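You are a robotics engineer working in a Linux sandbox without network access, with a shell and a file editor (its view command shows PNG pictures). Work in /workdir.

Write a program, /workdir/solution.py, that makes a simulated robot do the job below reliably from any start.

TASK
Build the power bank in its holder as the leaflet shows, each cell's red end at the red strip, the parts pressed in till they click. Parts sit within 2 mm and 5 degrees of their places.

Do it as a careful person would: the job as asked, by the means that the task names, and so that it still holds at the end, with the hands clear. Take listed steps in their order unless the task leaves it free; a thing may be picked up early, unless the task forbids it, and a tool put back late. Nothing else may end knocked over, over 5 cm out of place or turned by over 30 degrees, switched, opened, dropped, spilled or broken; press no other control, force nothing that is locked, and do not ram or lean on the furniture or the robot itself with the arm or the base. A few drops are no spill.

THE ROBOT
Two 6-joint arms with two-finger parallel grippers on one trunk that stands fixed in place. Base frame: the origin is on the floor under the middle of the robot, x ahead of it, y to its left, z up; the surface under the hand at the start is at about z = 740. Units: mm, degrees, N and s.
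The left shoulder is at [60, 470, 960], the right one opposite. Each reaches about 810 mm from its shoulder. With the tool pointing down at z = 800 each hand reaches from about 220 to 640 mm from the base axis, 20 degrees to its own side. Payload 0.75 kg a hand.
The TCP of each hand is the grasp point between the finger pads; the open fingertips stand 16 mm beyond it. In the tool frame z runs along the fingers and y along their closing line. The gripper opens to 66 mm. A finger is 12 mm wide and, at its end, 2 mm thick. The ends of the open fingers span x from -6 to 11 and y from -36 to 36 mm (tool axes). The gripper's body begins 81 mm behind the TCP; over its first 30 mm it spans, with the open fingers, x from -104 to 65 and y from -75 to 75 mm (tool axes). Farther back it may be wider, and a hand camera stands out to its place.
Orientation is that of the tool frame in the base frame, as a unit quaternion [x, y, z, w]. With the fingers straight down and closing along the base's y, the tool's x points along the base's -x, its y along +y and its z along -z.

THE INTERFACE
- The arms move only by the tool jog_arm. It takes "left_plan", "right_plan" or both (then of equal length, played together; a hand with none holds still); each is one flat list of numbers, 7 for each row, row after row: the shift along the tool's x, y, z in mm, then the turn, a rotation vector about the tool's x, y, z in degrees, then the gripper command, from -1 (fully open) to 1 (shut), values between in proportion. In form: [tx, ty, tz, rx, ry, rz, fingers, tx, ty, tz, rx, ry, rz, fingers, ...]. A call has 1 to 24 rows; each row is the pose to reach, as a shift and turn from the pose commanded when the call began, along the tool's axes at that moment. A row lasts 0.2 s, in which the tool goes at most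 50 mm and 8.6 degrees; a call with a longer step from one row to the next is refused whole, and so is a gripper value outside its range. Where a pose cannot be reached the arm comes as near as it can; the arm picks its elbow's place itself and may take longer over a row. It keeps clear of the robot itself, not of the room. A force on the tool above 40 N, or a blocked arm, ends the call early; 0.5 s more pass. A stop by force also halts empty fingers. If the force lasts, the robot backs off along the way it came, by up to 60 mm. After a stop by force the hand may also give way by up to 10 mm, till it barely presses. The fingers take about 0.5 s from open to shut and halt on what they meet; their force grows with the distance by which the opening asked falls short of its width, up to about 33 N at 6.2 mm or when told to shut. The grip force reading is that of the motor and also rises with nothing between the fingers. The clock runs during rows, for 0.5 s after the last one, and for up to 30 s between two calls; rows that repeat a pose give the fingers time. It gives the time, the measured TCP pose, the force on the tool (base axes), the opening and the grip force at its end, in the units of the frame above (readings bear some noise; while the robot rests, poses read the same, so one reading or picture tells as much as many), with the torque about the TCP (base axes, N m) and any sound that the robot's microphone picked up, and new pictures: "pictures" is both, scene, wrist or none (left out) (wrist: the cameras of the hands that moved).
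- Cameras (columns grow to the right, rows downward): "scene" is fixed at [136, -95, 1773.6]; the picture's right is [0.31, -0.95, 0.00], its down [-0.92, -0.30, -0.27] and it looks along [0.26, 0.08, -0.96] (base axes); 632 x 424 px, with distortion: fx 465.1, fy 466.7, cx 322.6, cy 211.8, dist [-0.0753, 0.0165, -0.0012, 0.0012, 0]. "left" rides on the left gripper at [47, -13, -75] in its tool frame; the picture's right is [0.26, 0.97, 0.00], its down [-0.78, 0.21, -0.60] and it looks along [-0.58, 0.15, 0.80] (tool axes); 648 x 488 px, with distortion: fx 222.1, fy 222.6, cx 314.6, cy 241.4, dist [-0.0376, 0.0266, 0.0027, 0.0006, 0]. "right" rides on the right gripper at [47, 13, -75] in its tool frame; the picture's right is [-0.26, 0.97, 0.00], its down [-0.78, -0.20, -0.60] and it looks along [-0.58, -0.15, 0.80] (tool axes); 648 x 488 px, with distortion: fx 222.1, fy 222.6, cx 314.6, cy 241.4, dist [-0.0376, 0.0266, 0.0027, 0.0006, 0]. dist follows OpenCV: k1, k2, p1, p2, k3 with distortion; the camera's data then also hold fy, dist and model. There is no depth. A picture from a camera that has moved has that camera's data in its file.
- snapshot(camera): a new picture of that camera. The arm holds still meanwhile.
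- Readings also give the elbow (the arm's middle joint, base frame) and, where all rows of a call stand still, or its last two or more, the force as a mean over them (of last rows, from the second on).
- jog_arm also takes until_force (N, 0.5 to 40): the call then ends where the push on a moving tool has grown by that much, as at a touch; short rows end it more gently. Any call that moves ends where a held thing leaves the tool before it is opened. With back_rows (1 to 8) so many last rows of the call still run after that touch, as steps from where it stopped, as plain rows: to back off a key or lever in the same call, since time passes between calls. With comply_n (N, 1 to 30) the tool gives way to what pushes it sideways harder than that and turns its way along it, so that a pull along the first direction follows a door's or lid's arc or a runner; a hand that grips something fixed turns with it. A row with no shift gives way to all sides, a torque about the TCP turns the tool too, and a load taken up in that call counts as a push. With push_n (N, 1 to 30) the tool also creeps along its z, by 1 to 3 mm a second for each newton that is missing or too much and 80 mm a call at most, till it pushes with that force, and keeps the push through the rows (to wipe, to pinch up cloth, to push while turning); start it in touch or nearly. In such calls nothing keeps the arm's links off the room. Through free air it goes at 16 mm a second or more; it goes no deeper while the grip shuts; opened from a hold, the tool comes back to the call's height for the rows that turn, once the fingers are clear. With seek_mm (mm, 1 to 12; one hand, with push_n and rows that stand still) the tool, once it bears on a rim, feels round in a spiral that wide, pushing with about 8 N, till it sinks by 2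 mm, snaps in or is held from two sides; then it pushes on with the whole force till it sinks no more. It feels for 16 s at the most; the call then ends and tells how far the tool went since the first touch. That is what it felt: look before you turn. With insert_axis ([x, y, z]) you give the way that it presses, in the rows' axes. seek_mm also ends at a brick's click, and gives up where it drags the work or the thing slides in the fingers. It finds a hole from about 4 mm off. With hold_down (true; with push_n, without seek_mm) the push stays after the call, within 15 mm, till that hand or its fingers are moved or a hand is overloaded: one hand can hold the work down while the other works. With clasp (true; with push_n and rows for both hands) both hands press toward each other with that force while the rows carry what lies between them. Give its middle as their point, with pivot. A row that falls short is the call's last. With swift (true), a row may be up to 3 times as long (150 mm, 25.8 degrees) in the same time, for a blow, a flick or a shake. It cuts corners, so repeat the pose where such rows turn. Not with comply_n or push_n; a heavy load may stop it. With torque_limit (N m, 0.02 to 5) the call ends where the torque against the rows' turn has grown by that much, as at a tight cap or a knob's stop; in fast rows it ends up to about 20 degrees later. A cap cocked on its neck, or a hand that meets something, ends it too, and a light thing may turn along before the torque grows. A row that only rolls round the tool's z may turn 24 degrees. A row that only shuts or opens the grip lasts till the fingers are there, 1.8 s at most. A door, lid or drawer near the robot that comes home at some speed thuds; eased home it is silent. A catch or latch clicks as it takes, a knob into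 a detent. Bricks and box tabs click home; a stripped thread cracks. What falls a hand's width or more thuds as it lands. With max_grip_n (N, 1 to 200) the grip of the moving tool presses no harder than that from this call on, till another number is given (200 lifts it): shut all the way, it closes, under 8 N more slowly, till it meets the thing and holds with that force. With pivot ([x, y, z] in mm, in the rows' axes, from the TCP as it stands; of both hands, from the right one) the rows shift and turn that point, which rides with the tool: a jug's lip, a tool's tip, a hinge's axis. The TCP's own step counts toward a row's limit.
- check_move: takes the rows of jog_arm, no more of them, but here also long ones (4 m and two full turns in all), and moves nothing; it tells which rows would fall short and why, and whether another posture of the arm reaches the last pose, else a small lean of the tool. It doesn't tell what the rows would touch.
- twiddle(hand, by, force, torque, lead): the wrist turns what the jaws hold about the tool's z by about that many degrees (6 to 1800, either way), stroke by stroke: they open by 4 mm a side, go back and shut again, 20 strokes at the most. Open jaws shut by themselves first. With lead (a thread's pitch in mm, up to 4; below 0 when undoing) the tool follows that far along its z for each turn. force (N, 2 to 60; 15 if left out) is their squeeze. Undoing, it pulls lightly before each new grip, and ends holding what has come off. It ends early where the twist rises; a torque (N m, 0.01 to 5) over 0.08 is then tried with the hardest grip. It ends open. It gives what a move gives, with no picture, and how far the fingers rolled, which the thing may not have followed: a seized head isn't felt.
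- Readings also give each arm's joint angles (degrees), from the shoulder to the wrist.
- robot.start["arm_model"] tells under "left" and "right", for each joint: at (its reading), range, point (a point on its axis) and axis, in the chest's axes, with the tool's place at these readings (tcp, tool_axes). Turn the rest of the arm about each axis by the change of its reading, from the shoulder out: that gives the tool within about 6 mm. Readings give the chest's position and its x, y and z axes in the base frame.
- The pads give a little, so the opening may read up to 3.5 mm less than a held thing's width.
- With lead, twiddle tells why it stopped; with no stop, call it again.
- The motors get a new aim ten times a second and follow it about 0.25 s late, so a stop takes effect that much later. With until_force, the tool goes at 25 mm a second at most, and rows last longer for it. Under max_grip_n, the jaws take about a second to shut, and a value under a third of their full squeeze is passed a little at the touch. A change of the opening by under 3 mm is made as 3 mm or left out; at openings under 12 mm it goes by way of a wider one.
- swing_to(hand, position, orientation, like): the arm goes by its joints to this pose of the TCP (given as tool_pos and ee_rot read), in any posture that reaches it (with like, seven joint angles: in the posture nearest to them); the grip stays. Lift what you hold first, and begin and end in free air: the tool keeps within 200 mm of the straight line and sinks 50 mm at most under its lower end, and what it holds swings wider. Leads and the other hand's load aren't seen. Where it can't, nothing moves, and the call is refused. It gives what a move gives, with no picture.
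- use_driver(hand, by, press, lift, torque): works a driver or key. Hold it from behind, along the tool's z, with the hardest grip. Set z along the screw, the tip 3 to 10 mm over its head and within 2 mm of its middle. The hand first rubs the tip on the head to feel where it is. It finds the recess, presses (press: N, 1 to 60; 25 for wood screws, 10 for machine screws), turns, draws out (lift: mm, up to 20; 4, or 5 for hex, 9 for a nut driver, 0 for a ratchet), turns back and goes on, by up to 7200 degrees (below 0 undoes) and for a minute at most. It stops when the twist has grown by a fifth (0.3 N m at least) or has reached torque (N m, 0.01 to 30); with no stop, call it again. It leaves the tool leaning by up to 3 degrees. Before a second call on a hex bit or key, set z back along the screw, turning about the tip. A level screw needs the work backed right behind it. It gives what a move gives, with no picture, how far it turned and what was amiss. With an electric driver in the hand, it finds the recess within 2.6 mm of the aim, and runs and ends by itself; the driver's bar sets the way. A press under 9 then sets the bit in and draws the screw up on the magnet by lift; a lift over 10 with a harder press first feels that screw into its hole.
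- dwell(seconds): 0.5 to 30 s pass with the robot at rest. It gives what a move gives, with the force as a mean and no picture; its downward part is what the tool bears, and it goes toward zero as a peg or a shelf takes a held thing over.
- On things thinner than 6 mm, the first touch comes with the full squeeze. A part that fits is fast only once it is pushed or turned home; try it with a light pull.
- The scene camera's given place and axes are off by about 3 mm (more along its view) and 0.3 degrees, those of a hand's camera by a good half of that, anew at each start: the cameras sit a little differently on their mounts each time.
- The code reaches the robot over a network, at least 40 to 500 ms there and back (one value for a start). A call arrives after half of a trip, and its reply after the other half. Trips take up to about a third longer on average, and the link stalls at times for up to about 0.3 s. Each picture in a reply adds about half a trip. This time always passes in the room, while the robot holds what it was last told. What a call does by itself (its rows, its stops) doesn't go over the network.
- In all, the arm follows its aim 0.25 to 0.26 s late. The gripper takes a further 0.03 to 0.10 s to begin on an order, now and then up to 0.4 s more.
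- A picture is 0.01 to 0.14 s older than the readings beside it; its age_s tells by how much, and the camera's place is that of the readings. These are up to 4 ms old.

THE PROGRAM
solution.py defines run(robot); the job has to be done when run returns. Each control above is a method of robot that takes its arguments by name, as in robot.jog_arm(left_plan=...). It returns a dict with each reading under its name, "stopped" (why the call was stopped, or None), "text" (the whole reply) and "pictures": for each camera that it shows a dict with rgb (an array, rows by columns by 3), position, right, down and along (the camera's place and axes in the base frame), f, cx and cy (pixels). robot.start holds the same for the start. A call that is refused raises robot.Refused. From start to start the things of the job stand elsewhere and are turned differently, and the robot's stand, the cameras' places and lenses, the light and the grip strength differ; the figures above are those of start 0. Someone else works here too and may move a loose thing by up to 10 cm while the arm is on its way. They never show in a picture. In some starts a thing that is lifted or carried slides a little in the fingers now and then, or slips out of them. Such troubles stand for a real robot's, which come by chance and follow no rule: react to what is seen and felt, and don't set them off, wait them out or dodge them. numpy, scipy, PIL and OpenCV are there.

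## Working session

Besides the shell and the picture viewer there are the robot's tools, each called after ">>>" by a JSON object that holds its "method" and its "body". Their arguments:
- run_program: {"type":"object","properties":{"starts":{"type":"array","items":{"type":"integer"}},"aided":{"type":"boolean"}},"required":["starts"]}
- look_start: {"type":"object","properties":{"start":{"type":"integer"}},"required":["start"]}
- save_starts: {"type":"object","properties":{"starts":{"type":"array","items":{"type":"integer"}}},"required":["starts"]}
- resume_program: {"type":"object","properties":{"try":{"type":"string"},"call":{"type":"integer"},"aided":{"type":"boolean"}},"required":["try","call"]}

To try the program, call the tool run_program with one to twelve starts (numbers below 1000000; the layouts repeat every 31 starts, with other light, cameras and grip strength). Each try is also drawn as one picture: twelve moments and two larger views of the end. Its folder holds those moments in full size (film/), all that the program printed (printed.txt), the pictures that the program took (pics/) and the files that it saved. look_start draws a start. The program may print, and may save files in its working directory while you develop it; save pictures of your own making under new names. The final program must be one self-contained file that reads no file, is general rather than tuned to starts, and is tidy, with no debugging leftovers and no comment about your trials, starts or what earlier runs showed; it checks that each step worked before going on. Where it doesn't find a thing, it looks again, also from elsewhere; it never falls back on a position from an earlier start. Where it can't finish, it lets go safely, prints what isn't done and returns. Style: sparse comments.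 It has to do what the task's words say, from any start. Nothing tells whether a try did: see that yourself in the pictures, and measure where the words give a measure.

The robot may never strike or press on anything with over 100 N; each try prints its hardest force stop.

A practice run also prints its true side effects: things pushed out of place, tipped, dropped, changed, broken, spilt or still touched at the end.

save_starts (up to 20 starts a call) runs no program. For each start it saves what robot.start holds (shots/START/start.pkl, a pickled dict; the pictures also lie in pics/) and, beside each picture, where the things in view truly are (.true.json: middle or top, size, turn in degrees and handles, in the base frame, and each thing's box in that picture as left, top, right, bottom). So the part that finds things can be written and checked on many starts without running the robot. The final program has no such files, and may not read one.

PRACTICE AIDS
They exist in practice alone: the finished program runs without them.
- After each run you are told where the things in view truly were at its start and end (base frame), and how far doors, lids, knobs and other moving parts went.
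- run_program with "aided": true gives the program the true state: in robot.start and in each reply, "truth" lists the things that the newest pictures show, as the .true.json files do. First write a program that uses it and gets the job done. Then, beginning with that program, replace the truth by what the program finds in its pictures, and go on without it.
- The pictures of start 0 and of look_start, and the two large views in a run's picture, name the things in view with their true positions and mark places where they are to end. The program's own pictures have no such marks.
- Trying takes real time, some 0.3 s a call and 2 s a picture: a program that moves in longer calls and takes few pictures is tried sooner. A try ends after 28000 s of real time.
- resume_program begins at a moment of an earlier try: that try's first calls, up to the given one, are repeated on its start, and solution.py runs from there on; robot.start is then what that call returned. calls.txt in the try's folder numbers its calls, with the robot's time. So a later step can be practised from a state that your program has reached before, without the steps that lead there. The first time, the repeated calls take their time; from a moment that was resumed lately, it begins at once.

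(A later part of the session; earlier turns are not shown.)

```bash
cd /workdir && wc -l src/*.py dev/*.py && cat src/a_geom.py src/b_models.py
```

```text
   182 src/a_geom.py
    98 src/b_models.py
   311 src/c_vision.py
   203 src/d_arm.py
   178 src/e_parts.py
   226 src/f_bench.py
   121 src/g_plan.py
    31 src/h_hands.py
    60 dev/base0.py
     3 dev/build.py
    20 dev/cam0.py
    96 dev/dbg.py
    31 dev/e1.py
    29 dev/e2.py
    21 dev/e3.py
    16 dev/e4.py
    34 dev/e5.py
    13 dev/e6.py
    17 dev/e7.py
    62 dev/models_p.py
    12 dev/mont.py
    13 dev/orth.py
     2 dev/pre.py
    27 dev/rec.py
    26 dev/x.py
  1832 total
"""Builds the power bank in its holder with two soft arms, guided by the hand cameras."""
import functools
import itertools

import cv2
import numpy as np
from scipy.spatial import ConvexHull
from scipy.spatial.transform import Rotation

TABLE = 740.0
X, Y, Z = np.eye(3)


# ---------------------------------------------------------------- poses

def turn(vector):
    """Rotation matrix of a rotation vector in degrees."""
    return cv2.Rodrigues(np.radians(np.asarray(vector, float)))[0]


def turn_of(matrix):
    return Rotation.from_matrix(matrix[..., :3, :3]).as_rotvec(degrees=True)


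def pose(position=(0, 0, 0), rotation=np.eye(3)):
    T = np.eye(4)
    T[:3, :3], T[:3, 3] = rotation, position
    return T


def flat(x, y, z, yaw):
    return pose((x, y, z), turn(Z * yaw))


def inv(T):
    return pose(-T[:3, :3].T @ T[:3, 3], T[:3, :3].T)


def apply(T, points):
    """One pose applied to many points, or many poses to one point."""
    return np.asarray(points, float) @ np.swapaxes(T[..., :3, :3], -1, -2) + T[..., :3, 3]


def turned(T, vector, about):
    R = turn(vector)
    return pose(about - R @ about, R) @ T


def shifted(T, shift):
    return pose(shift) @ T


def screw(twist):
    """Rigid motion of a twist (shift at the origin, turn in radians)."""
    v, w = twist[:3], twist[3:]
    a = np.linalg.norm(w) + 1e-9
    wv = np.cross(w, v)
    shift = v + wv * 2 * (np.sin(a / 2) / a) ** 2 + np.cross(w, wv) * ((a - np.sin(a)) / a ** 3 if a > 1e-3 else 1 / 6)
    return pose(shift, cv2.Rodrigues(w)[0])


def norm(v):
    return np.linalg.norm(v, axis=-1)


def unit(v):
    return v / (norm(v)[..., None] + 1e-12)


def heading(v):
    return np.degrees(np.arctan2(v[1], v[0]))


def wrap(angle):
    return (angle + 180) % 360 - 180


def angle_between(a, b):
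    return np.degrees(np.arccos(np.clip(unit(a) @ unit(b), -1, 1)))


def gap(A, B):
    """Distance and angle between two poses."""
    return norm(A[:3, 3] - B[:3, 3]), norm(turn_of(inv(A) @ B))


def blend(A, B, u):
    return pose(A[:3, 3] + u * (B[:3, 3] - A[:3, 3]), A[:3, :3] @ turn(u * turn_of(inv(A) @ B)))


# ---------------------------------------------------------------- shapes

class Solid:
    """A convex piece of a thing. Quiet pieces hide what is behind them but give no edges."""

    def __init__(self, points, colour, quiet=False):
        self.points, self.colour, self.quiet = np.asarray(points, float), colour, quiet
        self.hull = hull = ConvexHull(self.points)
        same = np.abs(hull.equations[:, None] - hull.equations).max(2) < 1e-5
        first, face = np.unique(same.argmax(1), return_inverse=True)
        self.normals, self.offsets = hull.equations[first, :3], hull.equations[first, 3]
        self.edges = [(*np.delete(hull.simplices[i], k), face[i], face[j])
                      for i, row in enumerate(hull.neighbors) for k, j in enumerate(row) if i < j and face[i] != face[j]]


def prism(outline, z0, z1, colour, frame=np.eye(4), quiet=False):
    return Solid(apply(frame, [(x, y, z) for z in (z0, z1) for x, y in outline]), colour, quiet)


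def box(x0, x1, y0, y1, z0, z1, colour, quiet=False):
    return prism([(x0, y0), (x1, y0), (x1, y1), (x0, y1)], z0, z1, colour, quiet=quiet)


def circle(x, y, radius, n=20):
    a = np.arange(n) * 2 * np.pi / n
    return np.c_[x + radius * np.cos(a), y + radius * np.sin(a)]


def rounded(half_x, half_y, radius):
    a = np.radians((np.arange(4)[:, None] * 90 + np.linspace(0, 90, 5)).ravel())
    sx, sy = np.repeat([1, -1, -1, 1], 5), np.repeat([1, 1, -1, -1], 5)
    return np.c_[sx * (half_x - radius) + radius * np.cos(a), sy * (half_y - radius) + radius * np.sin(a)]


def rim(x, y, half_x, half_y, wall, z0, z1, colour):
    """Four walls round an opening."""
    a, b = half_x + wall, half_y + wall
    return [box(x + s * half_x, x + s * a, y - b, y + b, z0, z1, colour) for s in (-1, 1)] + \
           [box(x - half_x, x + half_x, y + s * half_y, y + s * b, z0, z1, colour) for s in (-1, 1)]


class Shape:
    def __init__(self, solids, grain=5):
        self.solids = solids
        self.planes = np.vstack([np.c_[s.normals, s.offsets] for s in solids])
        self.first_plane = np.cumsum([0] + [len(s.offsets) for s in solids])[:-1]
        self.skin = np.unique(np.vstack([np.linspace(s.points[a], s.points[b], int(norm(s.points[a] - s.points[b]) / grain) + 2)
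                                         for s in solids for a, b, _, _ in s.edges]).round(1), axis=0)
        self.points = np.vstack([s.points for s in solids])
        self.first = np.cumsum([0] + [len(s.points) for s in solids])[:-1]
        self.low, self.high = self.points.min(0), self.points.max(0)
        self.middle, self.radius = (self.low + self.high) / 2, norm(self.high - self.low) / 2
        rows = []
        for k, s in enumerate(solids):
            for a, b, f, g in [] if s.quiet else s.edges:
                n = int(norm(s.points[a] - s.points[b]) / 8) + 1
                rows += [(k, self.first[k] + a, self.first[k] + b, i / n, (i + 1) / n, *s.normals[f], *s.normals[g])
                         for i in range(n)]
        rows = np.array(rows).reshape(-1, 11)
        self.owner, self.ends = rows[:, 0].astype(int), rows[:, 1:3].astype(int)
        self.span, self.n1, self.n2 = rows[:, 3:5], rows[:, 5:8], rows[:, 8:]
        a, b = self.points[self.ends[:, 0]], self.points[self.ends[:, 1]]
        self.a, self.b = a + (b - a) * self.span[:, :1], a + (b - a) * self.span[:, 1:]
        self.sharp = (self.n1 * self.n2).sum(1) < 0.85

    def distances(self, points):
        """How far each point is from the shape, below zero inside."""
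        return np.maximum.reduceat(points @ self.planes[:, :3].T + self.planes[:, 3], self.first_plane, axis=1).min(1)


class Body:
    """A shape at a pose. Only fitted bodies give edges to a fit."""

    def __init__(self, shape, T, fitted=True):
        self.shape, self.T, self.fitted = shape, T, fitted
        self.support = self.seen = 0

    @property
    def middle(self):
        return apply(self.T, self.shape.middle)

    def distance(self, points, far):
        s, p = self.shape, apply(inv(self.T), points)
        return s.distances(p[((p > s.low - far) & (p < s.high + far)).all(1)]).min(initial=far)


def clearance(these, those, far=6.0):
    least = far
    for a, b in itertools.product(these, those):
        if norm(a.middle - b.middle) < a.shape.radius + b.shape.radius + far:
            least = min(least, a.distance(apply(b.T, b.shape.skin), far), b.distance(apply(a.T, a.shape.skin), far))
    return least


# ---------------------------------------------------------------- the things of the job

MAT, PALE, BLACK, AMBER, INK = (78, 130, 133), (180, 179, 172), (66, 65, 65), (165, 120, 60), (35, 36, 36)
GREEN, CREAM, STEEL, BLUE, RED = (70, 115, 78), (215, 208, 185), (178, 178, 179), (60, 78, 145), (210, 82, 72)
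MINT, YELLOW, ORANGE, WHITE = (82, 172, 120), (215, 200, 70), (215, 130, 65), (230, 229, 222)
MIRROR, CHIP, GOLD = (110, 140, 140), (80, 78, 80), (190, 160, 100)
SIDEWAYS = pose(rotation=turn(Y * 90))
SIDES = (-1, 1)
FLOOR = 18.0
BAYS = 75.7 - 22 * np.arange(6)
SLOT, POCKET = -49.05, -70.6
SOCKETS = {'torch': (26.0, -3.83, 5.3, 6.3), 'gauge': (0.0, 7.6, 13.3, 5.75), 'button': (-24.85, 7.09, 4.8, 4.8)}


def holder_shape():
    """The origin is on the table, and the charger's pocket lies toward -y."""
    s = [prism(rounded(49.5, 109.4, 5.6), 0, 4.9, BLACK), box(-43.5, 43.5, -96.1, 96.1, 4.9, 15.5, AMBER)]
    for a in SIDES:
        s.append(box(-40, 40, a * 92.8, a * 96.1, 15.5, 20.8, AMBER))
        for b in SIDES:
            s += [prism(circle(a * 42.8, b * 103.35, 3.2, 12), 4.9, 5, WHITE), box(a * 40, a * 43.5, b * 46, b * 96.1, 15.5, 20.8, AMBER)]
    return Shape(s)


def shell_shape():
    outline = rounded(38.8, 91.7, 4.5)
    s = [prism(outline, 15.5, FLOOR, BLACK), box(-30.3, 30.3, SLOT - 1.8, SLOT + 1.8, FLOOR, FLOOR + 0.1, INK)]
    for a in SIDES:
        s += [prism([p for p in outline if a * p[0] > 35.6] + [(a * 35.56, b * 91.3) for b in SIDES], FLOOR, 25.2, BLACK),
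              prism([(b * x, a * y) for b in SIDES for x, y in ((35.56, 88.5), (35.56, 91.3), (34.3, 91.7))], FLOOR, 25.2, BLACK),
              box(a * 35.56, a * 36.5, -86.4, 86.4, 25.2, 27.6, BLACK), box(-33.7, 33.7, a * 88.5, a * 89.2, 25.2, 27.6, BLACK),
              box(-35.56, 35.56, SLOT + a * 1.8, SLOT + a * 4.4, FLOOR, 26.2, BLACK),
              box(a * 30.3, a * 35.56, SLOT - 1.8, SLOT + 1.8, FLOOR, 26.2, BLACK),
              box(a * 33.2, a * 34.7, POCKET - 16.8, POCKET + 16.4, FLOOR, 19.9, BLACK)]
        s += [box(a * 15, a * 33.2, POCKET - 0.2 + b * 15.15, POCKET - 0.2 + b * 16.6, FLOOR, 19.9, BLACK) for b in SIDES]
    for y in BAYS:
        s += [box(20.35, 27.35, y - 1, y + 1, FLOOR, FLOOR + 0.05, RED), box(22.85, 24.85, y - 3.5, y + 3.5, FLOOR, FLOOR + 0.06, RED),
              box(-24.75, -23, y - 3.55, y + 3.55, FLOOR, FLOOR + 0.05, PALE), box(-32.6, 32.6, y + 9.5, y + 12.5, FLOOR, 26.2, BLACK)]
    return Shape(s)


def charger_shape():
    s = [box(-32.85, 32.85, -14.8, 14.8, 0, 2.5, GREEN), box(-28.65, -21.25, -11.55, -4.15, 2.5, 5.5, CHIP)]
    s += [box(a * 4.72, a * 17.07, -14.2, -0.68, 2.5, 7.7, STEEL) for a in SIDES]
    return Shape(s + [wall for socket in SOCKETS.values() for wall in rim(*socket, 1.22, 2.5, 4.2, CREAM)])


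def guard_shape():
    return Shape([box(-30, 30, -1.4, 1.4, 0, 17, BLUE)] +
                 [box(x - 2.55, x + 2.55, -1.5, 1.5, 10.6, 15.5, CHIP) for x in (-18, -9, 9, 18)] +
                 [box(x - 1.1, x + 1.1, -1.5, 1.5, 1.6, 5.6, GOLD) for x in range(-12, 13, 6)])


def strip_shape(colour):
    return Shape([box(-65, 65, -1, 1, 0, 17, colour)] +
                 [prism(circle(x, 9, 4.5, 12), -1.2, 1.2, STEEL, pose(rotation=turn(X * 90))) for x in range(-55, 56, 22)])


def cell_shape():
    return Shape([prism(circle(0, 0, radius, n), a, b, colour, SIDEWAYS) for radius, n, a, b, colour in (
        (9, 24, -32.4, 24.6, MINT), (9, 24, 24.6, 32, RED), (7.4, 16, -32.5, -32.4, MIRROR), (7, 16, 32, 32.1, PALE))])


def lid_shape():
    return Shape([prism(rounded(39, 92, 5.3), 0, 13, STEEL), prism(circle(-25.1, -63.9, 5, 16), 13, 13.1, ORANGE),
                  prism(circle(26.3, -75, 4.1, 16), 13, 13.1, WHITE), box(-13, 13, -69.3, -57.5, 13, 13.1, INK)])


def tray_shape(half_x, blocks):
    """A tray with its rails and stands, each given by its middle, half size and top."""
    return Shape([prism(rounded(half_x - 0.3, 84.7, 7), 0, 6, PALE)] +
                 [box(x - a, x + a, y - b, y + b, 6, top, PALE, True) for x, y, a, b, top in blocks])


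def finger_shape(side):
    """One finger in the tool's frame when the gripper is shut."""
    def section(z, x0, x1, y0, y1):
        return [(x, side * y, z) for x in (x0, x1) for y in (y0, y1)]
    middle, knee = section(-38, -21.75, 18.5, 5.45, 25.55), section(-58, -27, 27, 7.6, 37.6)
    return Shape([Solid(section(16, -2.2, 7.7, 0, 1.9) + middle, INK),
                  Solid(middle + section(-49, -27, 27, 6.8, 36.8) + knee, INK, True),
                  Solid(section(-58, -19, 19, 7.6, 40) + section(-85, -19, 19, 9, 40), INK, True)], 2.5)


SHAPES = {'holder': holder_shape(), 'shell': shell_shape(), 'charger': charger_shape(), 'guard': guard_shape(), 'cell': cell_shape(), 'lid': lid_shape(),
          'long tray': tray_shape(150, [(x, y + s * 8, 23, 1.3, 9) for x in (-104, -6) for y in (-54, 0, 54) for s in SIDES] +
                                  [(x + s * 3.2, y, 2, 5, 12) for x in (72, 118) for y in (-44, 44) for s in SIDES]),
          'short tray': tray_shape(100, [(73.5 + s * 3.8, y, 2, 5, 12) for y in (16, 55.5) for s in SIDES] +
                                   [(0, 54, 10.5, 4.3, 11), (-60, -25, 4, 4.8, 11), (-66, 45, 3, 3, 11), (46, -48, 24, 10, 15)]),
          'red strip': strip_shape(RED), 'white strip': strip_shape(WHITE),
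          'gauge': Shape([box(-13, 13, -5.4, 5.4, 0, 16, WHITE), box(-12.2, 12.2, -4.9, 4.9, 16, 16.1, INK)]),
          'torch': Shape([box(-5, 5, -5.95, 5.95, 0, 13.75, YELLOW), prism(circle(0, 0, 4, 16), 13.75, 14, MIRROR)]),
          'button': Shape([Solid([(*c, z) for r, z in ((4, 0), (4.5, 0.5), (4.5, 16.5), (4, 17)) for c in circle(0, 0, r)], ORANGE)])}
FINGERS = [finger_shape(side) for side in SIDES]
PALM = Shape([box(-40, 40, -75, 75, -150, -81, INK, True), box(-104, 0, -28, 28, -140, -81, INK, True),
              box(30, 65, -32, 32, -110, -68, INK, True), box(-40, 40, -45, 45, -235, -150, INK, True)], 12)
```

```bash
cd /workdir && cat src/c_vision.py src/d_arm.py
```

```text
# ---------------------------------------------------------------- fitting shapes to pictures

CHROMA = np.array([[.58, .58, .58], [1.4, -1.4, 0], [.8, .8, -1.6]], np.float32)


def tones(rgb):
    """Lightness and the two parts of the hue, of which shade changes only the first."""
    return np.log(np.asarray(rgb, np.float32) + 8) @ (CHROMA.T / np.float32([1.74, 1.98, 1.96]))


def white_balance(rgb, gain):
    """The gains that give the mat its known colour, or the former ones where too little of it shows."""
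    p = rgb[::4, ::4].reshape(-1, 3) * gain + 5
    mat = (p[:, 1] > 1.28 * p[:, 0]) & (np.abs(np.log(p[:, 2] / p[:, 1])) < 0.22) & (p[:, 1] > 50)
    return gain * MAT / (np.median(p[mat], 0) - 5) if mat.mean() > 0.08 else gain


class View:
    def __init__(self, picture, T=None, gain=np.ones(3), fingers=()):
        u, _, v = np.linalg.svd(np.c_[picture['right'], picture['down'], picture['along']])
        self.T = pose(picture['position'], u @ v) if T is None else T
        self.f = np.array([picture['f'], picture.get('fy', picture['f'])])
        self.centre = np.array([picture['cx'], picture['cy']])
        self.dist = np.array(picture.get('dist', np.zeros(5)), float)
        self.gain = white_balance(picture['rgb'], gain)
        self.rgb = cv2.GaussianBlur((picture['rgb'] * self.gain).astype(np.float32), (0, 0), 0.6)
        self.size = np.array(self.rgb.shape[1::-1])
        self.colours = cv2.transform(self.rgb, CHROMA)
        self.fingers, self.maps, self.depths = list(fingers), {}, None

    def tones(self):
        return np.moveaxis(tones(self.rgb), 2, 0)

    def likeness(self, colour):
        """How much each pixel looks like a colour, from 0 to 1."""
        if colour not in self.maps:
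            (light, a, b), (own_light, own_a, own_b) = self.tones, tones(colour)
            vivid, own_vivid = np.hypot(a, b), np.hypot(own_a, own_b)
            grey = np.exp(-0.5 * (vivid / 0.16) ** 2)
            if colour == MIRROR:
                like = 1 - np.maximum(self.likeness(YELLOW), self.likeness(MINT))
            elif colour == WHITE:
                pale, reach = self.likeness(PALE), (int(60 * self.f[0] / (self.T[2, 3] - TABLE)) + 3,) * 2
                around = (cv2.blur(pale * light, reach) + 0.1 * tones(PALE)[0]) / (cv2.blur(pale, reach) + 0.1)
                bare = cv2.resize(cv2.erode(np.uint8(self.depths > 1e4), np.ones((3, 3))), tuple(self.size))
                like = grey * np.clip(np.where(bare, (light - own_light + 1) * 1.5, (light - around - 0.02) * 9), 0, 1)
            elif own_vivid < 0.2:
                like = grey * np.exp(-0.5 * ((light - own_light) / 0.4) ** 2)
            else:
                off = np.arctan2(b * own_a - a * own_b, a * own_a + b * own_b)
                like = np.exp(-0.5 * (off / max(0.21, 0.11 / own_vivid)) ** 2) * np.clip(vivid / own_vivid * 3 - 0.6, 0, 1)
            self.maps[colour] = like.astype(np.float32)
        return self.maps[colour]

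    def rays(self, pixels):
        K = np.array([[self.f[0], 0, self.centre[0]], [0, self.f[1], self.centre[1]], [0, 0, 1]])
        return cv2.undistortPoints(np.asarray(pixels, float).reshape(-1, 1, 2), K, self.dist)[:, 0]

    def cover(self, bodies):
        """Makes a coarse picture of how far off the fingers and the given bodies are."""
        grid = np.stack(np.meshgrid(*(np.arange(2, n, 4) for n in self.size)), -1)
        self.depths = self.cast(bodies + self.fingers, self.rays(grid))[0].reshape(grid.shape[:2])
        self.maps.pop(WHITE, None)

    def pixels(self, n):
        x, y = n[..., 0], n[..., 1]
        r = np.minimum(x * x + y * y, 9)
        k1, k2, p1, p2, k3 = self.dist
        g = 1 + r * (k1 + r * (k2 + r * k3))
        bent = np.stack([x * g + 2 * p1 * x * y + p2 * (r + 2 * x * x), y * g + p1 * (r + 2 * y * y) + 2 * p2 * x * y], -1)
        return bent * self.f + self.centre

    def project(self, points):
        c = apply(inv(self.T), points)
        return self.pixels(c[..., :2] / np.maximum(c[..., 2:], 1e-3))

    def inside(self, pixels, margin=3):
        return ((pixels > margin) & (pixels < self.size - 1 - margin)).all(-1)

    def on_level(self, pixels, z):
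        n = self.rays(pixels)
        d = np.c_[n, np.ones(len(n))] @ self.T[:3, :3].T
        return self.T[:3, 3] + d * ((z - self.T[2, 3]) / np.minimum(d[:, 2], -1e-6))[:, None]

    def cast(self, bodies, n):
        """Depth, body, solid and expected colour along rays given in normalised picture coordinates."""
        depth, hit = np.full(len(n), 1e5), np.full((len(n), 2), -1)
        colour = np.tile(np.multiply(MAT, 0.85), (len(n), 1))
        x, y = n.T.copy()
        for b, body in enumerate(bodies):
            shape, M = body.shape, inv(body.T) @ self.T
            c = apply(inv(M), shape.points)
            p = c[:, :2] / np.maximum(c[:, 2:], 1e-3)
            low, high = np.minimum.reduceat(p, shape.first), np.maximum.reduceat(p, shape.first)
            near = np.flatnonzero(((n >= low.min(0)) & (n <= high.max(0))).all(1))
            if not len(near) or c[:, 2].max() < 1:
                continue
            rays, xs, ys = np.c_[n[near], np.ones(len(near))] @ M[:3, :3].T, x[near], y[near]
            for k, solid in enumerate(shape.solids):
                i = np.flatnonzero((xs >= low[k, 0]) & (xs <= high[k, 0]) & (ys >= low[k, 1]) & (ys <= high[k, 1]))
                if not len(i):
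                    continue
                slope = rays[i] @ solid.normals.T + 1e-12
                t = -(solid.normals @ M[:3, 3] + solid.offsets) / slope
                entry = np.where(slope < 0, t, -1e9)
                face, t0 = entry.argmax(1), entry.max(1)
                ok = (t0 > 0) & (t0 < np.where(slope > 0, t, 1e9).min(1)) & (t0 < depth[near[i]])
                i = near[i[ok]]
                depth[i], hit[i] = t0[ok], (b, k)
                colour[i] = np.outer(0.7 + 0.3 * np.clip(solid.normals[face[ok]] @ body.T[2, :3], -0.5, 1), solid.colour)
        return depth, hit, colour

    def edge_points(self, bodies, limit):
        """Visible points on the edges of the fitted bodies."""
        found = []
        for b, body in enumerate(bodies):
            if not body.fitted:
                continue
            s, M = body.shape, inv(self.T) @ body.T
            eye = inv(M)[:3, 3] - s.a
            f1, f2 = (eye * s.n1).sum(1) > 0, (eye * s.n2).sum(1) > 0
            A, B = apply(M, s.a), apply(M, s.b)
            e = np.flatnonzero(((f1 != f2) | (f1 & s.sharp)) & (A[:, 2] > 12) & (B[:, 2] > 12))
            pa, pb = A[e, :2] / A[e, 2:], B[e, :2] / B[e, 2:]
            keep = self.inside(self.pixels((pa + pb) / 2), -10)
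            e, along = e[keep], (pb - pa)[keep]
            total = np.r_[0, np.cumsum(norm(along) * self.f[0])]
            step = max(1.5, total[-1] / limit)
            at = np.arange(step / 2, total[-1], step)
            i = np.searchsorted(total, at) - 1
            u, e = (at - total[i]) / (total[i + 1] - total[i]), e[i]
            found.append(np.c_[A[e] + (B[e] - A[e]) * u[:, None], unit(along[i])[:, ::-1] * (-1, 1),
                               np.full(len(e), b), s.owner[e], e, u, np.full(len(e), step)])
        found = np.vstack(found)
        c, normal, own = found[:, :3], found[:, 3:5], found[:, 5:7]
        n = c[:, :2] / c[:, 2:]
        rays = n + np.array([-0.3, 0.3, -2.5, 2.5])[:, None, None] * normal / self.f[0]
        depth, hit, colour = (a.reshape(4, len(n), *a.shape[1:]) for a in self.cast(bodies, rays.reshape(-1, 2)))
        hidden = ((depth < c[:, 2] - 2.5) & (hit[..., 0] != own[:, 0])).any(0)
        step = (colour[1] - colour[0]) @ CHROMA.T
        keep = self.inside(self.pixels(n)) & (hit[:2] == own).all(2).any(0) & ~hidden & (norm(step) > 14)
        return dict(c=c[keep], n=n[keep], normal=normal[keep], step=step[keep], body=own[keep, 0].astype(int),
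                    edge=found[keep, 7].astype(int), u=found[keep, 8], length=found[keep, 9])

    def crossings(self, e, reach):
        """For each edge point, the likeliest places of its colour step along the normal, and their quality."""
        pitch = 0.5 if reach < 10 else 1.0
        k = np.arange(-reach - 2 * pitch, reach + 2.5 * pitch, pitch)
        tangent = e['normal'][:, None, ::-1] * (-1, 1)
        profile = 0
        for side in (-0.8, 0.8):
            at = self.pixels(e['n'][:, None] + (k[:, None] * e['normal'][:, None] + side * tangent) / self.f[0])
            profile = profile + cv2.remap(self.colours, at.astype(np.float32), None, cv2.INTER_CUBIC,
                                          borderMode=cv2.BORDER_REPLICATE) / 2
        trust = np.ones_like(e['step'])
        trust[:, 0] = 1 / np.hypot(1, norm(e['step'][:, 1:]) / 35)  # where the hue changes, lightness tells little
        step, slope = e['step'] * trust, (profile[:, 2:] - profile[:, :-2]) / (2 * pitch) * trust[:, None]
        g = (slope * unit(step)[:, None]).sum(2)
        left, mid, right = g[:, :-2], g[:, 1:-1], g[:, 2:]
        cosine = mid / (norm(slope[:, 1:-1]) + 1)
        strength = np.maximum(mid, 0) / (0.06 * norm(step)[:, None] + 1.5)
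        quality = np.where((mid >= left) & (mid > right), np.maximum(cosine, 0) ** 4 * strength ** 2 / (1 + strength ** 2), 0)
        place = k[2:-2] + pitch * 0.5 * (left - right) / np.minimum(left - 2 * mid + right, -1e-6)
        best = np.argsort(-quality, axis=1)[:, :2 if reach < 5 else 4]
        return np.clip(np.take_along_axis(place, best, 1), -99, 99), np.take_along_axis(quality, best, 1)


def freedom(movers, about, shifts, turns):
    """How far views or bodies may move together: one standard deviation along and round each vector."""
    shifts, turns = (np.eye(3) * v if np.ndim(v) < 2 else np.reshape(v, (-1, 3)) for v in (shifts, turns))
    rows = [np.r_[v, 0, 0, 0] for v in shifts if norm(v)]
    rows += [np.r_[np.cross(about, w), w] for w in np.radians(turns) if norm(w)]
    return movers, np.array(rows).T


def settle(J, place, quality, weight, theta, delta, widths):
    """Robust least squares for each row of delta, with the matches weighted anew at each width."""
    outer = (J[:, :, None] * J[:, None]).reshape(len(J), -1)
    for width in widths:
        w = quality * np.exp(-0.5 * ((place - (delta @ J.T)[..., None]) / width) ** 2)
        total = w.sum(2)
        gain = weight / (total + 0.15) / max(width, 0.8) ** 2
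        H = ((gain * total) @ outer).reshape(len(delta), len(theta), -1) + np.eye(len(theta))
        delta = np.linalg.solve(H, ((gain * (w * place).sum(2)) @ J - theta)[..., None])[..., 0]
    score = np.log1p(total / 0.15) @ weight - 0.5 * ((theta + delta) ** 2).sum(1)
    best = score.argmax()
    return delta[best], H[best], score[best]


class Fit:
    """Moves views and bodies within their freedoms till the bodies' edges lie on those in the pictures."""

    def __init__(self, scenes, freedoms, reaches=(16, 6, 3), limit=700):
        count = sum(basis.shape[1] for _, basis in freedoms)
        self.maps, column = {}, 0
        for movers, basis in freedoms:
            for mover in movers:
                self.maps.setdefault(mover, np.zeros((6, count)))[:, column:column + basis.shape[1]] = basis
            column += basis.shape[1]
        start = {mover: mover.T for mover in self.maps}
        self.theta, self.H, self.score = np.zeros(count), np.eye(count), 0
        for body in (b for _, bodies in scenes for b in bodies):
            body.support = body.seen = 0
        for reach in reaches:
            self.matches = [m for view, bodies in scenes if (m := self.match(view, bodies, reach, limit))]
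            if not self.matches:
                return
            J, place, quality, weight = (np.concatenate([m[key] for m in self.matches])
                                         for key in ('J', 'place', 'quality', 'weight'))
            if reach > 8:
                i = np.arange(0, len(J), len(J) // 350 + 1)
                data = J[i], place[i], quality[i], weight[i] * len(J) / len(i), self.theta
                delta, _, _ = settle(*data, self.guesses(*data, reach), np.linspace(reach / 5, 1.2, 7))
            else:
                delta, self.H, self.score = settle(J, place, quality, weight, self.theta, np.zeros((1, count)),
                                                   np.linspace(reach / 3, reach / 5, 5))
            self.theta = self.theta + delta
            for mover, M in self.maps.items():
                mover.T = screw(M @ self.theta) @ start[mover]
        for m in self.matches:
            m['miss'] = m['place'] - (m['J'] @ delta)[:, None]
            m['good'] = (m['quality'] * (np.abs(m['miss']) < 1.2)).max(1) > 0.25
            for b, body in enumerate(m['bodies']):
                body.seen += m['length'][m['body'] == b].sum()
                body.support += m['length'][(m['body'] == b) & m['good']].sum()

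    def match(self, view, bodies, reach, limit):
        bodies = bodies + view.fingers
        e = view.edge_points(bodies, limit)
        if not len(e['c']):
            return None
        e['place'], e['quality'] = view.crossings(e, reach)
        pull = np.c_[e['normal'], -(e['normal'] * e['n']).sum(1)] * view.f[0] / e['c'][:, 2:] @ view.T[:3, :3].T
        rate = np.c_[pull, np.cross(apply(view.T, e['c']), pull)]
        still = np.zeros((6, len(self.theta)))
        e['J'] = np.zeros((len(rate), len(self.theta)))
        for b, body in enumerate(bodies):
            e['J'][e['body'] == b] = rate[e['body'] == b] @ (self.maps.get(body, still) - self.maps.get(view, still))
        e['weight'] = np.minimum(e['length'], 6) / 4 * np.minimum(norm(e['step']) / 70, 1)
        return dict(e, view=view, bodies=bodies, pull=pull)

    @staticmethod
    def guesses(J, place, quality, weight, theta, reach):
        draws = np.random.default_rng(0).normal(size=(2500, len(theta))) * np.linspace(0, 1.3, 2500)[:, None] ** 0.3
        k = np.arange(-reach - 6, reach + 7)
        table = (quality[:, None] * np.exp(-0.5 * ((place[:, None] - k[:, None]) / (reach / 6)) ** 2)).sum(2)
        bins = np.clip(np.rint(draws @ J.T).astype(int) - k[0], 0, len(k) - 1)
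        score = np.log1p(table / 0.15)[np.arange(len(J)), bins] @ weight - 0.5 * ((theta + draws) ** 2).sum(1)
        return draws[np.r_[0, np.argsort(-score)[:24]]]

    def doubt(self, mover, point, other=None):
        """Covariance of the shift at a point and of the turn in degrees, of one mover against another."""
        M = self.maps.get(mover, 0) - self.maps.get(other, 0)
        M = np.r_[M[:3] + np.cross(M[3:].T, point).T, np.degrees(M[3:])]
        return M @ np.linalg.solve(self.H, M.T)


def share(body):
    """The part of a body's visible edges that the last fit found."""
    return body.support / (body.seen + 10)


class Marks:
    """Points on a shape with their colours, and points round its outline that should not have its main colour."""

    def __init__(self, shape, main, count, margin):
        rng, rows = np.random.default_rng(0), []
        self.colours = list(dict.fromkeys([main] + [s.colour for s in shape.solids]))
        corners = [s.points[s.hull.simplices] for s in shape.solids]
        areas = [norm(np.cross(c[:, 1] - c[:, 0], c[:, 2] - c[:, 0])) for c in corners]
        density = 6000 / sum(a.sum() for a in areas)
        for s, c, area in zip(shape.solids, corners, areas):
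            i = rng.choice(len(c), int(area.sum() * density), p=area / area.sum())
            points, normals = (rng.dirichlet(np.ones(3), len(i))[..., None] * c[i]).sum(1), s.hull.equations[i, :3]
            rows.append(np.c_[points, normals, np.full(len(i), self.colours.index(s.colour))][shape.distances(points + 0.03 * normals) > 0])
        rows = rng.permutation(np.vstack(rows))
        shares = np.bincount(rows[:, 6].astype(int)) ** 0.6
        rows = np.vstack([rows[rows[:, 6] == k][:int(count * part / shares.sum() + 0.5)] for k, part in enumerate(shares)])
        self.normals, self.colour = rows[:, 3:6], rows[:, 6].astype(int)
        half, ring = (shape.high - shape.low) / 2, []
        for (k, along), a, b in itertools.product(enumerate(np.eye(3)), SIDES, SIDES):
            n1, n2, n = a * np.roll(along, 1), b * np.roll(along, 2), int(count / 10 * half[k] ** 0.5 / (half ** 0.5).sum() + 0.8)
            ring += [np.r_[shape.middle + (n1 + n2) * (half + margin) + along * half * u, n1, n2]
                     for u in np.linspace(-1, 1, 2 * n + 1)[1::2]]
        self.ring, self.points = np.array(ring), np.vstack([rows[:, :3], np.array(ring)[:, :3]])

    def agreement(self, poses, views):
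        """How well each pose agrees with the views' colours, up to 1, and how much of the shape they show."""
        count = len(self.normals)
        group = np.eye(3)[np.r_[self.colour > 0, np.full(len(self.ring), 2)]]
        colour, hits, shown = np.r_[self.colour, np.zeros(len(self.ring), int)], *np.zeros((2, len(poses), 3))
        for view in views:
            like = np.array([view.likeness(c) for c in self.colours])
            M = (inv(view.T) @ poses).astype(np.float32)
            near = np.flatnonzero((M[:, 2, 3] > 15) & (np.abs(M[:, :2, 3]) < 1.7 * M[:, 2:3, 3]).all(1))
            for i in np.array_split(near, len(near) // 3000 + 1):
                c = np.float32(self.points) @ M[i, :3, :3].swapaxes(1, 2) + M[i, None, :3, 3]
                at = view.pixels(c[..., :2] / np.maximum(c[..., 2:], 1))
                x, y = np.moveaxis(np.clip(at + 0.5, 0, view.size - 3).astype(int), 2, 0)
                free = view.inside(at) & (c[..., 2] < view.depths[y // 4, x // 4] + group @ (4, 4, 25))
                eye = -(M[i, None, :3, 3] @ M[i, :3, :3])[:, 0]
                facing = np.maximum(eye @ self.normals.T - (self.points[:count] * self.normals).sum(1), 0)
                outline = (eye @ self.ring[:, 3:6].T > 0) != (eye @ self.ring[:, 6:].T > 0)
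                weight = np.hstack([w / (w.sum(1, keepdims=True) + 1e-6) for w in (facing, outline)]) * free * view.f[0] / norm(eye)[:, None]
                hits[i] += (weight * like[colour, y, x]) @ group
                shown[i] += weight @ group
        main, other, around = ((hits + (0, 0.014, 0.05)) / (shown + (0.12, 0.02, 0.1))).T
        return main * (0.6 + 0.5 * other) - around, shown[:, :2].sum(1)


# ---------------------------------------------------------------- the arms

UPPER, KINK, FORE, HAND = 305.85, 11.227, 300.0, 199.8
MOUNTS = {'left': pose((47.08, -12.48, -75.46), turn((-31.173, -23.963, 72.406))),
          'right': pose((46.97, 12.46, -76.13), turn((-25.712, -33.354, 100.766)))}
LOWEST, HIGHEST = np.array([-120, -60, 24, -110, 10, -168]), np.array([120, 67.5, 160, 110, 118, 168])
STIFFNESS = np.array([0.75, 4.6, 3.96, 1.36, 0.65, 0.18])  # N m for each degree
PLAY = np.array([0.28, 0.78, 0.5, 0.18, 0.22, 0.35])  # degrees by which friction holds each joint back
ERROR_SIZES = np.r_[1, 1.5, 1.5, 3, 3, 3, 1e-3, 0.15, 0.3, 0.5, 0.7, 1e-3, 1, 1, 1.5, 0.3, 0.3, 0.3]
TIP = np.array([2.75, 0, 16])
OPEN = 66.0


class Setback(Exception):
    """A step did not work and has to be tried anew."""


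class GiveUp(Exception):
    """The job cannot go on."""


def spin(axis, degrees):
    c, s = np.cos(np.radians(degrees)), np.sin(np.radians(degrees))
    i, j = (axis + 1) % 3, (axis + 2) % 3
    R = np.zeros(np.shape(degrees) + (3, 3))
    R[..., axis, axis], R[..., i, i], R[..., j, j], R[..., j, i], R[..., i, j] = 1, c, c, s, -s
    return R


def linkage(shoulder, q):
    """A point on each joint's axis, the axes and the tool's pose, for one or many rows of joint angles."""
    q = np.moveaxis(np.asarray(q, float), -1, 0)
    waist = spin(2, q[0])
    elbow = shoulder + UPPER * (waist @ spin(1, q[1] + KINK))[..., 2]
    fore = waist @ spin(1, q[1] + q[2]) @ spin(2, q[3])
    wrist = elbow + FORE * fore[..., 2]
    T = np.zeros(q.shape[1:] + (4, 4))
    T[..., :3, :3] = fore @ spin(1, q[4]) @ spin(2, q[5])
    T[..., :3, 3], T[..., 3, 3] = wrist + HAND * T[..., :3, 2], 1
    points = np.stack(np.broadcast_arrays(shoulder, shoulder, elbow, wrist, wrist, wrist), -2)
    axes = np.stack([waist[..., 2], waist[..., 1], waist[..., 1], fore[..., 2], fore[..., 1], T[..., :3, 2]], -2)
    return points, axes, T


def angles(shoulder, T):
    """The joint angles for one or many poses of the tool; beyond its reach the arm is straight."""
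    w = T[..., :3, 3] - HAND * T[..., :3, 2] - shoulder
    d = norm(w)
    waist, slope = np.degrees(np.arctan2(w[..., 1], w[..., 0])), np.degrees(np.arccos(w[..., 2] / d))
    upper = slope - np.degrees(np.arccos(np.clip((UPPER ** 2 + d * d - FORE ** 2) / (2 * UPPER * d), -1, 1)))
    fore = slope + np.degrees(np.arccos(np.clip((FORE ** 2 + d * d - UPPER ** 2) / (2 * FORE * d), -1, 1)))
    M = np.swapaxes(spin(2, waist) @ spin(1, fore), -1, -2) @ T[..., :3, :3]
    wrist = np.degrees([np.arctan2(M[..., 1, 2], M[..., 0, 2]), np.arccos(np.clip(M[..., 2, 2], -1, 1)),
                        np.arctan2(M[..., 2, 1], -M[..., 2, 0])])
    return np.stack([waist, upper - KINK, fore - upper + KINK, *wrist], -1)


def weight_torques(points, axes, T):
    elbow, wrist = points[..., 2, :], points[..., 3, :]
    masses = ((0.8, (points[..., 0, :] + elbow) / 2, 1), (0.75, (elbow + wrist) / 2, 2), (1.0, T[..., :3, :] @ (15, 0, -120, 1), 5))
    return sum((np.cross(at[..., None, :] - points, -0.0098 * kg * Z) * axes).sum(-1) * (np.arange(6) <= last)
               for kg, at, last in masses)


class Arm:
    """One arm: where it truly is, and how far its aim must lead for its soft, sticky joints to follow."""

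    def __init__(self, robot, side):
        self.robot, self.side = robot, side
        self.sign = 1 if side == 'left' else -1
        self.shoulder = np.array([60, 470 * self.sign, 960.0])
        self.mount, self.error = MOUNTS[side], np.zeros(len(ERROR_SIZES))
        self.play = np.c_[np.zeros(6), PLAY]
        self.play_doubt = np.tile(np.diag([0.3, 0.12]) ** 2, (6, 1, 1))
        self.clicked = False
        self.read(robot.start)
        self.aim, self.grip, self.gain = self.q - self.sag(self.q), OPEN, np.ones(3)
        self.held = self.hold = self.width = None

    def read(self, reply):
        self.reply, self.opening = reply, reply[self.side + '_opening']
        self.clicked |= any(sound in str(reply.get('heard')) for sound in ('snap', 'click'))
        q = np.delete(np.array(reply[self.side + '_joint angles'], float), 2) * (-self.sign, 1, 1, -self.sign, 1, -self.sign)
        points, axes, T = linkage(self.shoulder, q)
        R = Rotation.from_quat(reply[self.side + '_ee_rot']).as_matrix()
        J = np.r_[np.radians(np.cross(axes, T[:3, 3] - points).T), 1.5 * axes.T, 1.5 * np.eye(6)]
        miss = np.r_[reply[self.side + '_tool_pos'] - T[:3, 3], 1.5 * turn_of(R @ T[:3, :3].T), np.zeros(6)]
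        self.q = q + np.linalg.lstsq(J, miss, rcond=None)[0]

    def tool_at(self, q, error=None):
        e = self.error if error is None else error
        bent = q + e[:6] + e[6:12] * weight_torques(*linkage(self.shoulder, q))
        return linkage(self.shoulder, bent)[2] @ pose(e[12:15])

    def camera_at(self, q, error=None):
        e = self.error if error is None else error
        return self.tool_at(q, e) @ turned(self.mount, e[15:], TIP)

    def joints_for(self, T):
        q = angles(self.shoulder, T @ pose(-self.error[12:15])) - self.error[:6]
        return q - self.error[6:12] * weight_torques(*linkage(self.shoulder, q))

    @property
    def tool(self):
        return self.tool_at(self.q)

    @property
    def tip(self):
        return apply(self.tool, TIP)

    def sag(self, q):
        return self.play[:, 0] + (0, -0.05, 0.5, 0, 0.05, 0) + (0, 0.145, 0, 0, 0.5, 0) * weight_torques(*linkage(self.shoulder, q))

    def give(self, q, force, at=TIP):
        """How far the joints' aims must lead for a point of the tool to push with a force."""
        points, axes, T = linkage(self.shoulder, q)
        return (np.cross(apply(T, at)[..., None, :] - points, np.asarray(force)[..., None, :] / 1000) * axes).sum(-1) / STIFFNESS

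    def leads(self, path):
        """The aims that take the joints along a path, and the way each joint goes last."""
        path = np.vstack([self.q, path])
        ways = np.clip(np.diff(path, axis=0) / 0.02, -1, 1)
        ways = np.vstack([ways[0], ways])
        return path - self.sag(path) + ways * self.play[:, 1], ways[-1]

    def learn(self, before, ways):
        """Takes in how far each joint fell short of its aim in a free move."""
        travel = np.abs(self.q - before)
        drift = 0.03 + 0.008 * min(travel[:5].sum(), 25)
        miss = self.q - self.aim - self.sag(self.q) + ways * self.play[:, 1]
        for j in range(6):
            P = self.play_doubt[j] = self.play_doubt[j] + np.diag([drift, drift / 10]) ** 2
            h = np.array([1, -ways[j]])
            if abs(ways[j]) == 1 and travel[j] > 0.1:
                gain = P @ h / (h @ P @ h + 0.1 ** 2)
                self.play[j] += gain * np.clip(miss[j], -1, 1)
                self.play_doubt[j] = P - np.outer(gain, h @ P)
        self.play[:, 1] = np.clip(self.play[:, 1], 0.03, 1.3)

    def line(self, T, step=10, start=None):
        """Joint angles along the straight way of the tool to a pose, slower toward the end."""
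        start = self.tool if start is None else start
        far, angle = gap(start, T)
        u = np.linspace(0, 1, int(max(far / step, angle / 5)) + 3)[1:]
        return self.joints_for(np.array([blend(start, T, v) for v in 1 - (1 - u) ** 1.5]))

    def swing(self, aim):
        """Sets the aim outright, which rows cannot do."""
        T = linkage(self.shoulder, aim)[2]
        like = np.insert(aim * (-self.sign, 1, 1, -self.sign, 1, -self.sign), 2, 0)
        try:
            reply = self.robot.swing_to(hand=self.side, position=T[:3, 3].tolist(), like=like.tolist(),
                                        orientation=Rotation.from_matrix(T[:3, :3]).as_quat().tolist())
        except self.robot.Refused:
            return send({self: aim})
        self.read(reply)
        self.aim = self.q if reply['stopped'] else aim
        return reply


def hand(T, opening, fitted=False):
    """The two fingers and the gripper's body."""
    return [Body(shape, T @ pose(Y * side * np.clip(opening, 0, OPEN) / 2), fitted) for shape, side in zip(FINGERS, SIDES)] + \
           [Body(PALM, T, False)]


def send(aims, pictures='none', **options):
    """Plays rows of joint aims for one arm or both, cut up so that the robot accepts them."""
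    arms = list(aims)
    rows = np.stack([np.vstack([arm.aim, aims[arm]]) for arm in arms], 1)
    poses = [linkage(arm.shoulder, rows[:, k])[2] for k, arm in enumerate(arms)]
    steps = np.max([[max(np.divide(gap(A, B), (44, 7.8))) for A, B in zip(P, P[1:])] for P in poses], 0)
    steps = np.maximum(steps, np.abs(np.diff(rows, axis=0)).max((1, 2)) / 12)
    rows = np.vstack([np.linspace(a, b, int(n) + 2)[1:] for a, b, n in zip(rows, rows[1:], steps)])
    for start in range(0, len(rows), 24):
        now, plans = rows[start:start + 24], {}
        for k, arm in enumerate(arms):
            relative = inv(linkage(arm.shoulder, arm.aim)[2]) @ linkage(arm.shoulder, now[:, k])[2]
            fingers = np.full(len(now), 1 - 2 * np.clip(arm.grip / OPEN, 0, 1))
            plans[arm.side + '_plan'] = np.c_[relative[:, :3, 3], turn_of(relative), fingers].ravel().tolist()
        reply = arms[0].robot.jog_arm(**plans, pictures=pictures if start + 24 >= len(rows) else 'none', **options)
        cut = reply['stopped'] or next((key for key in reply if 'out of reach' in key), None)
        for k, arm in enumerate(arms):
            arm.read(reply)
            arm.aim = arm.q if cut else now[-1, k]
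        if cut:
            raise Setback(cut)
    return reply


def move(paths, pictures='none', free=True, wait=1):
    """Takes arms along their joint paths."""
    before, aims, ways = {arm: arm.q for arm in paths}, {}, {}
    rows = max(len(np.reshape(path, (-1, 6))) for path in paths.values()) + 1 + wait
    for arm, path in paths.items():
        lead, ways[arm] = arm.leads(np.reshape(path, (-1, 6)))
        aims[arm] = np.vstack([lead] + [lead[-1]] * (rows - len(lead)))
    reply = send(aims, pictures)
    for arm in paths if free else []:
        arm.learn(before[arm], ways[arm])
    return reply
```

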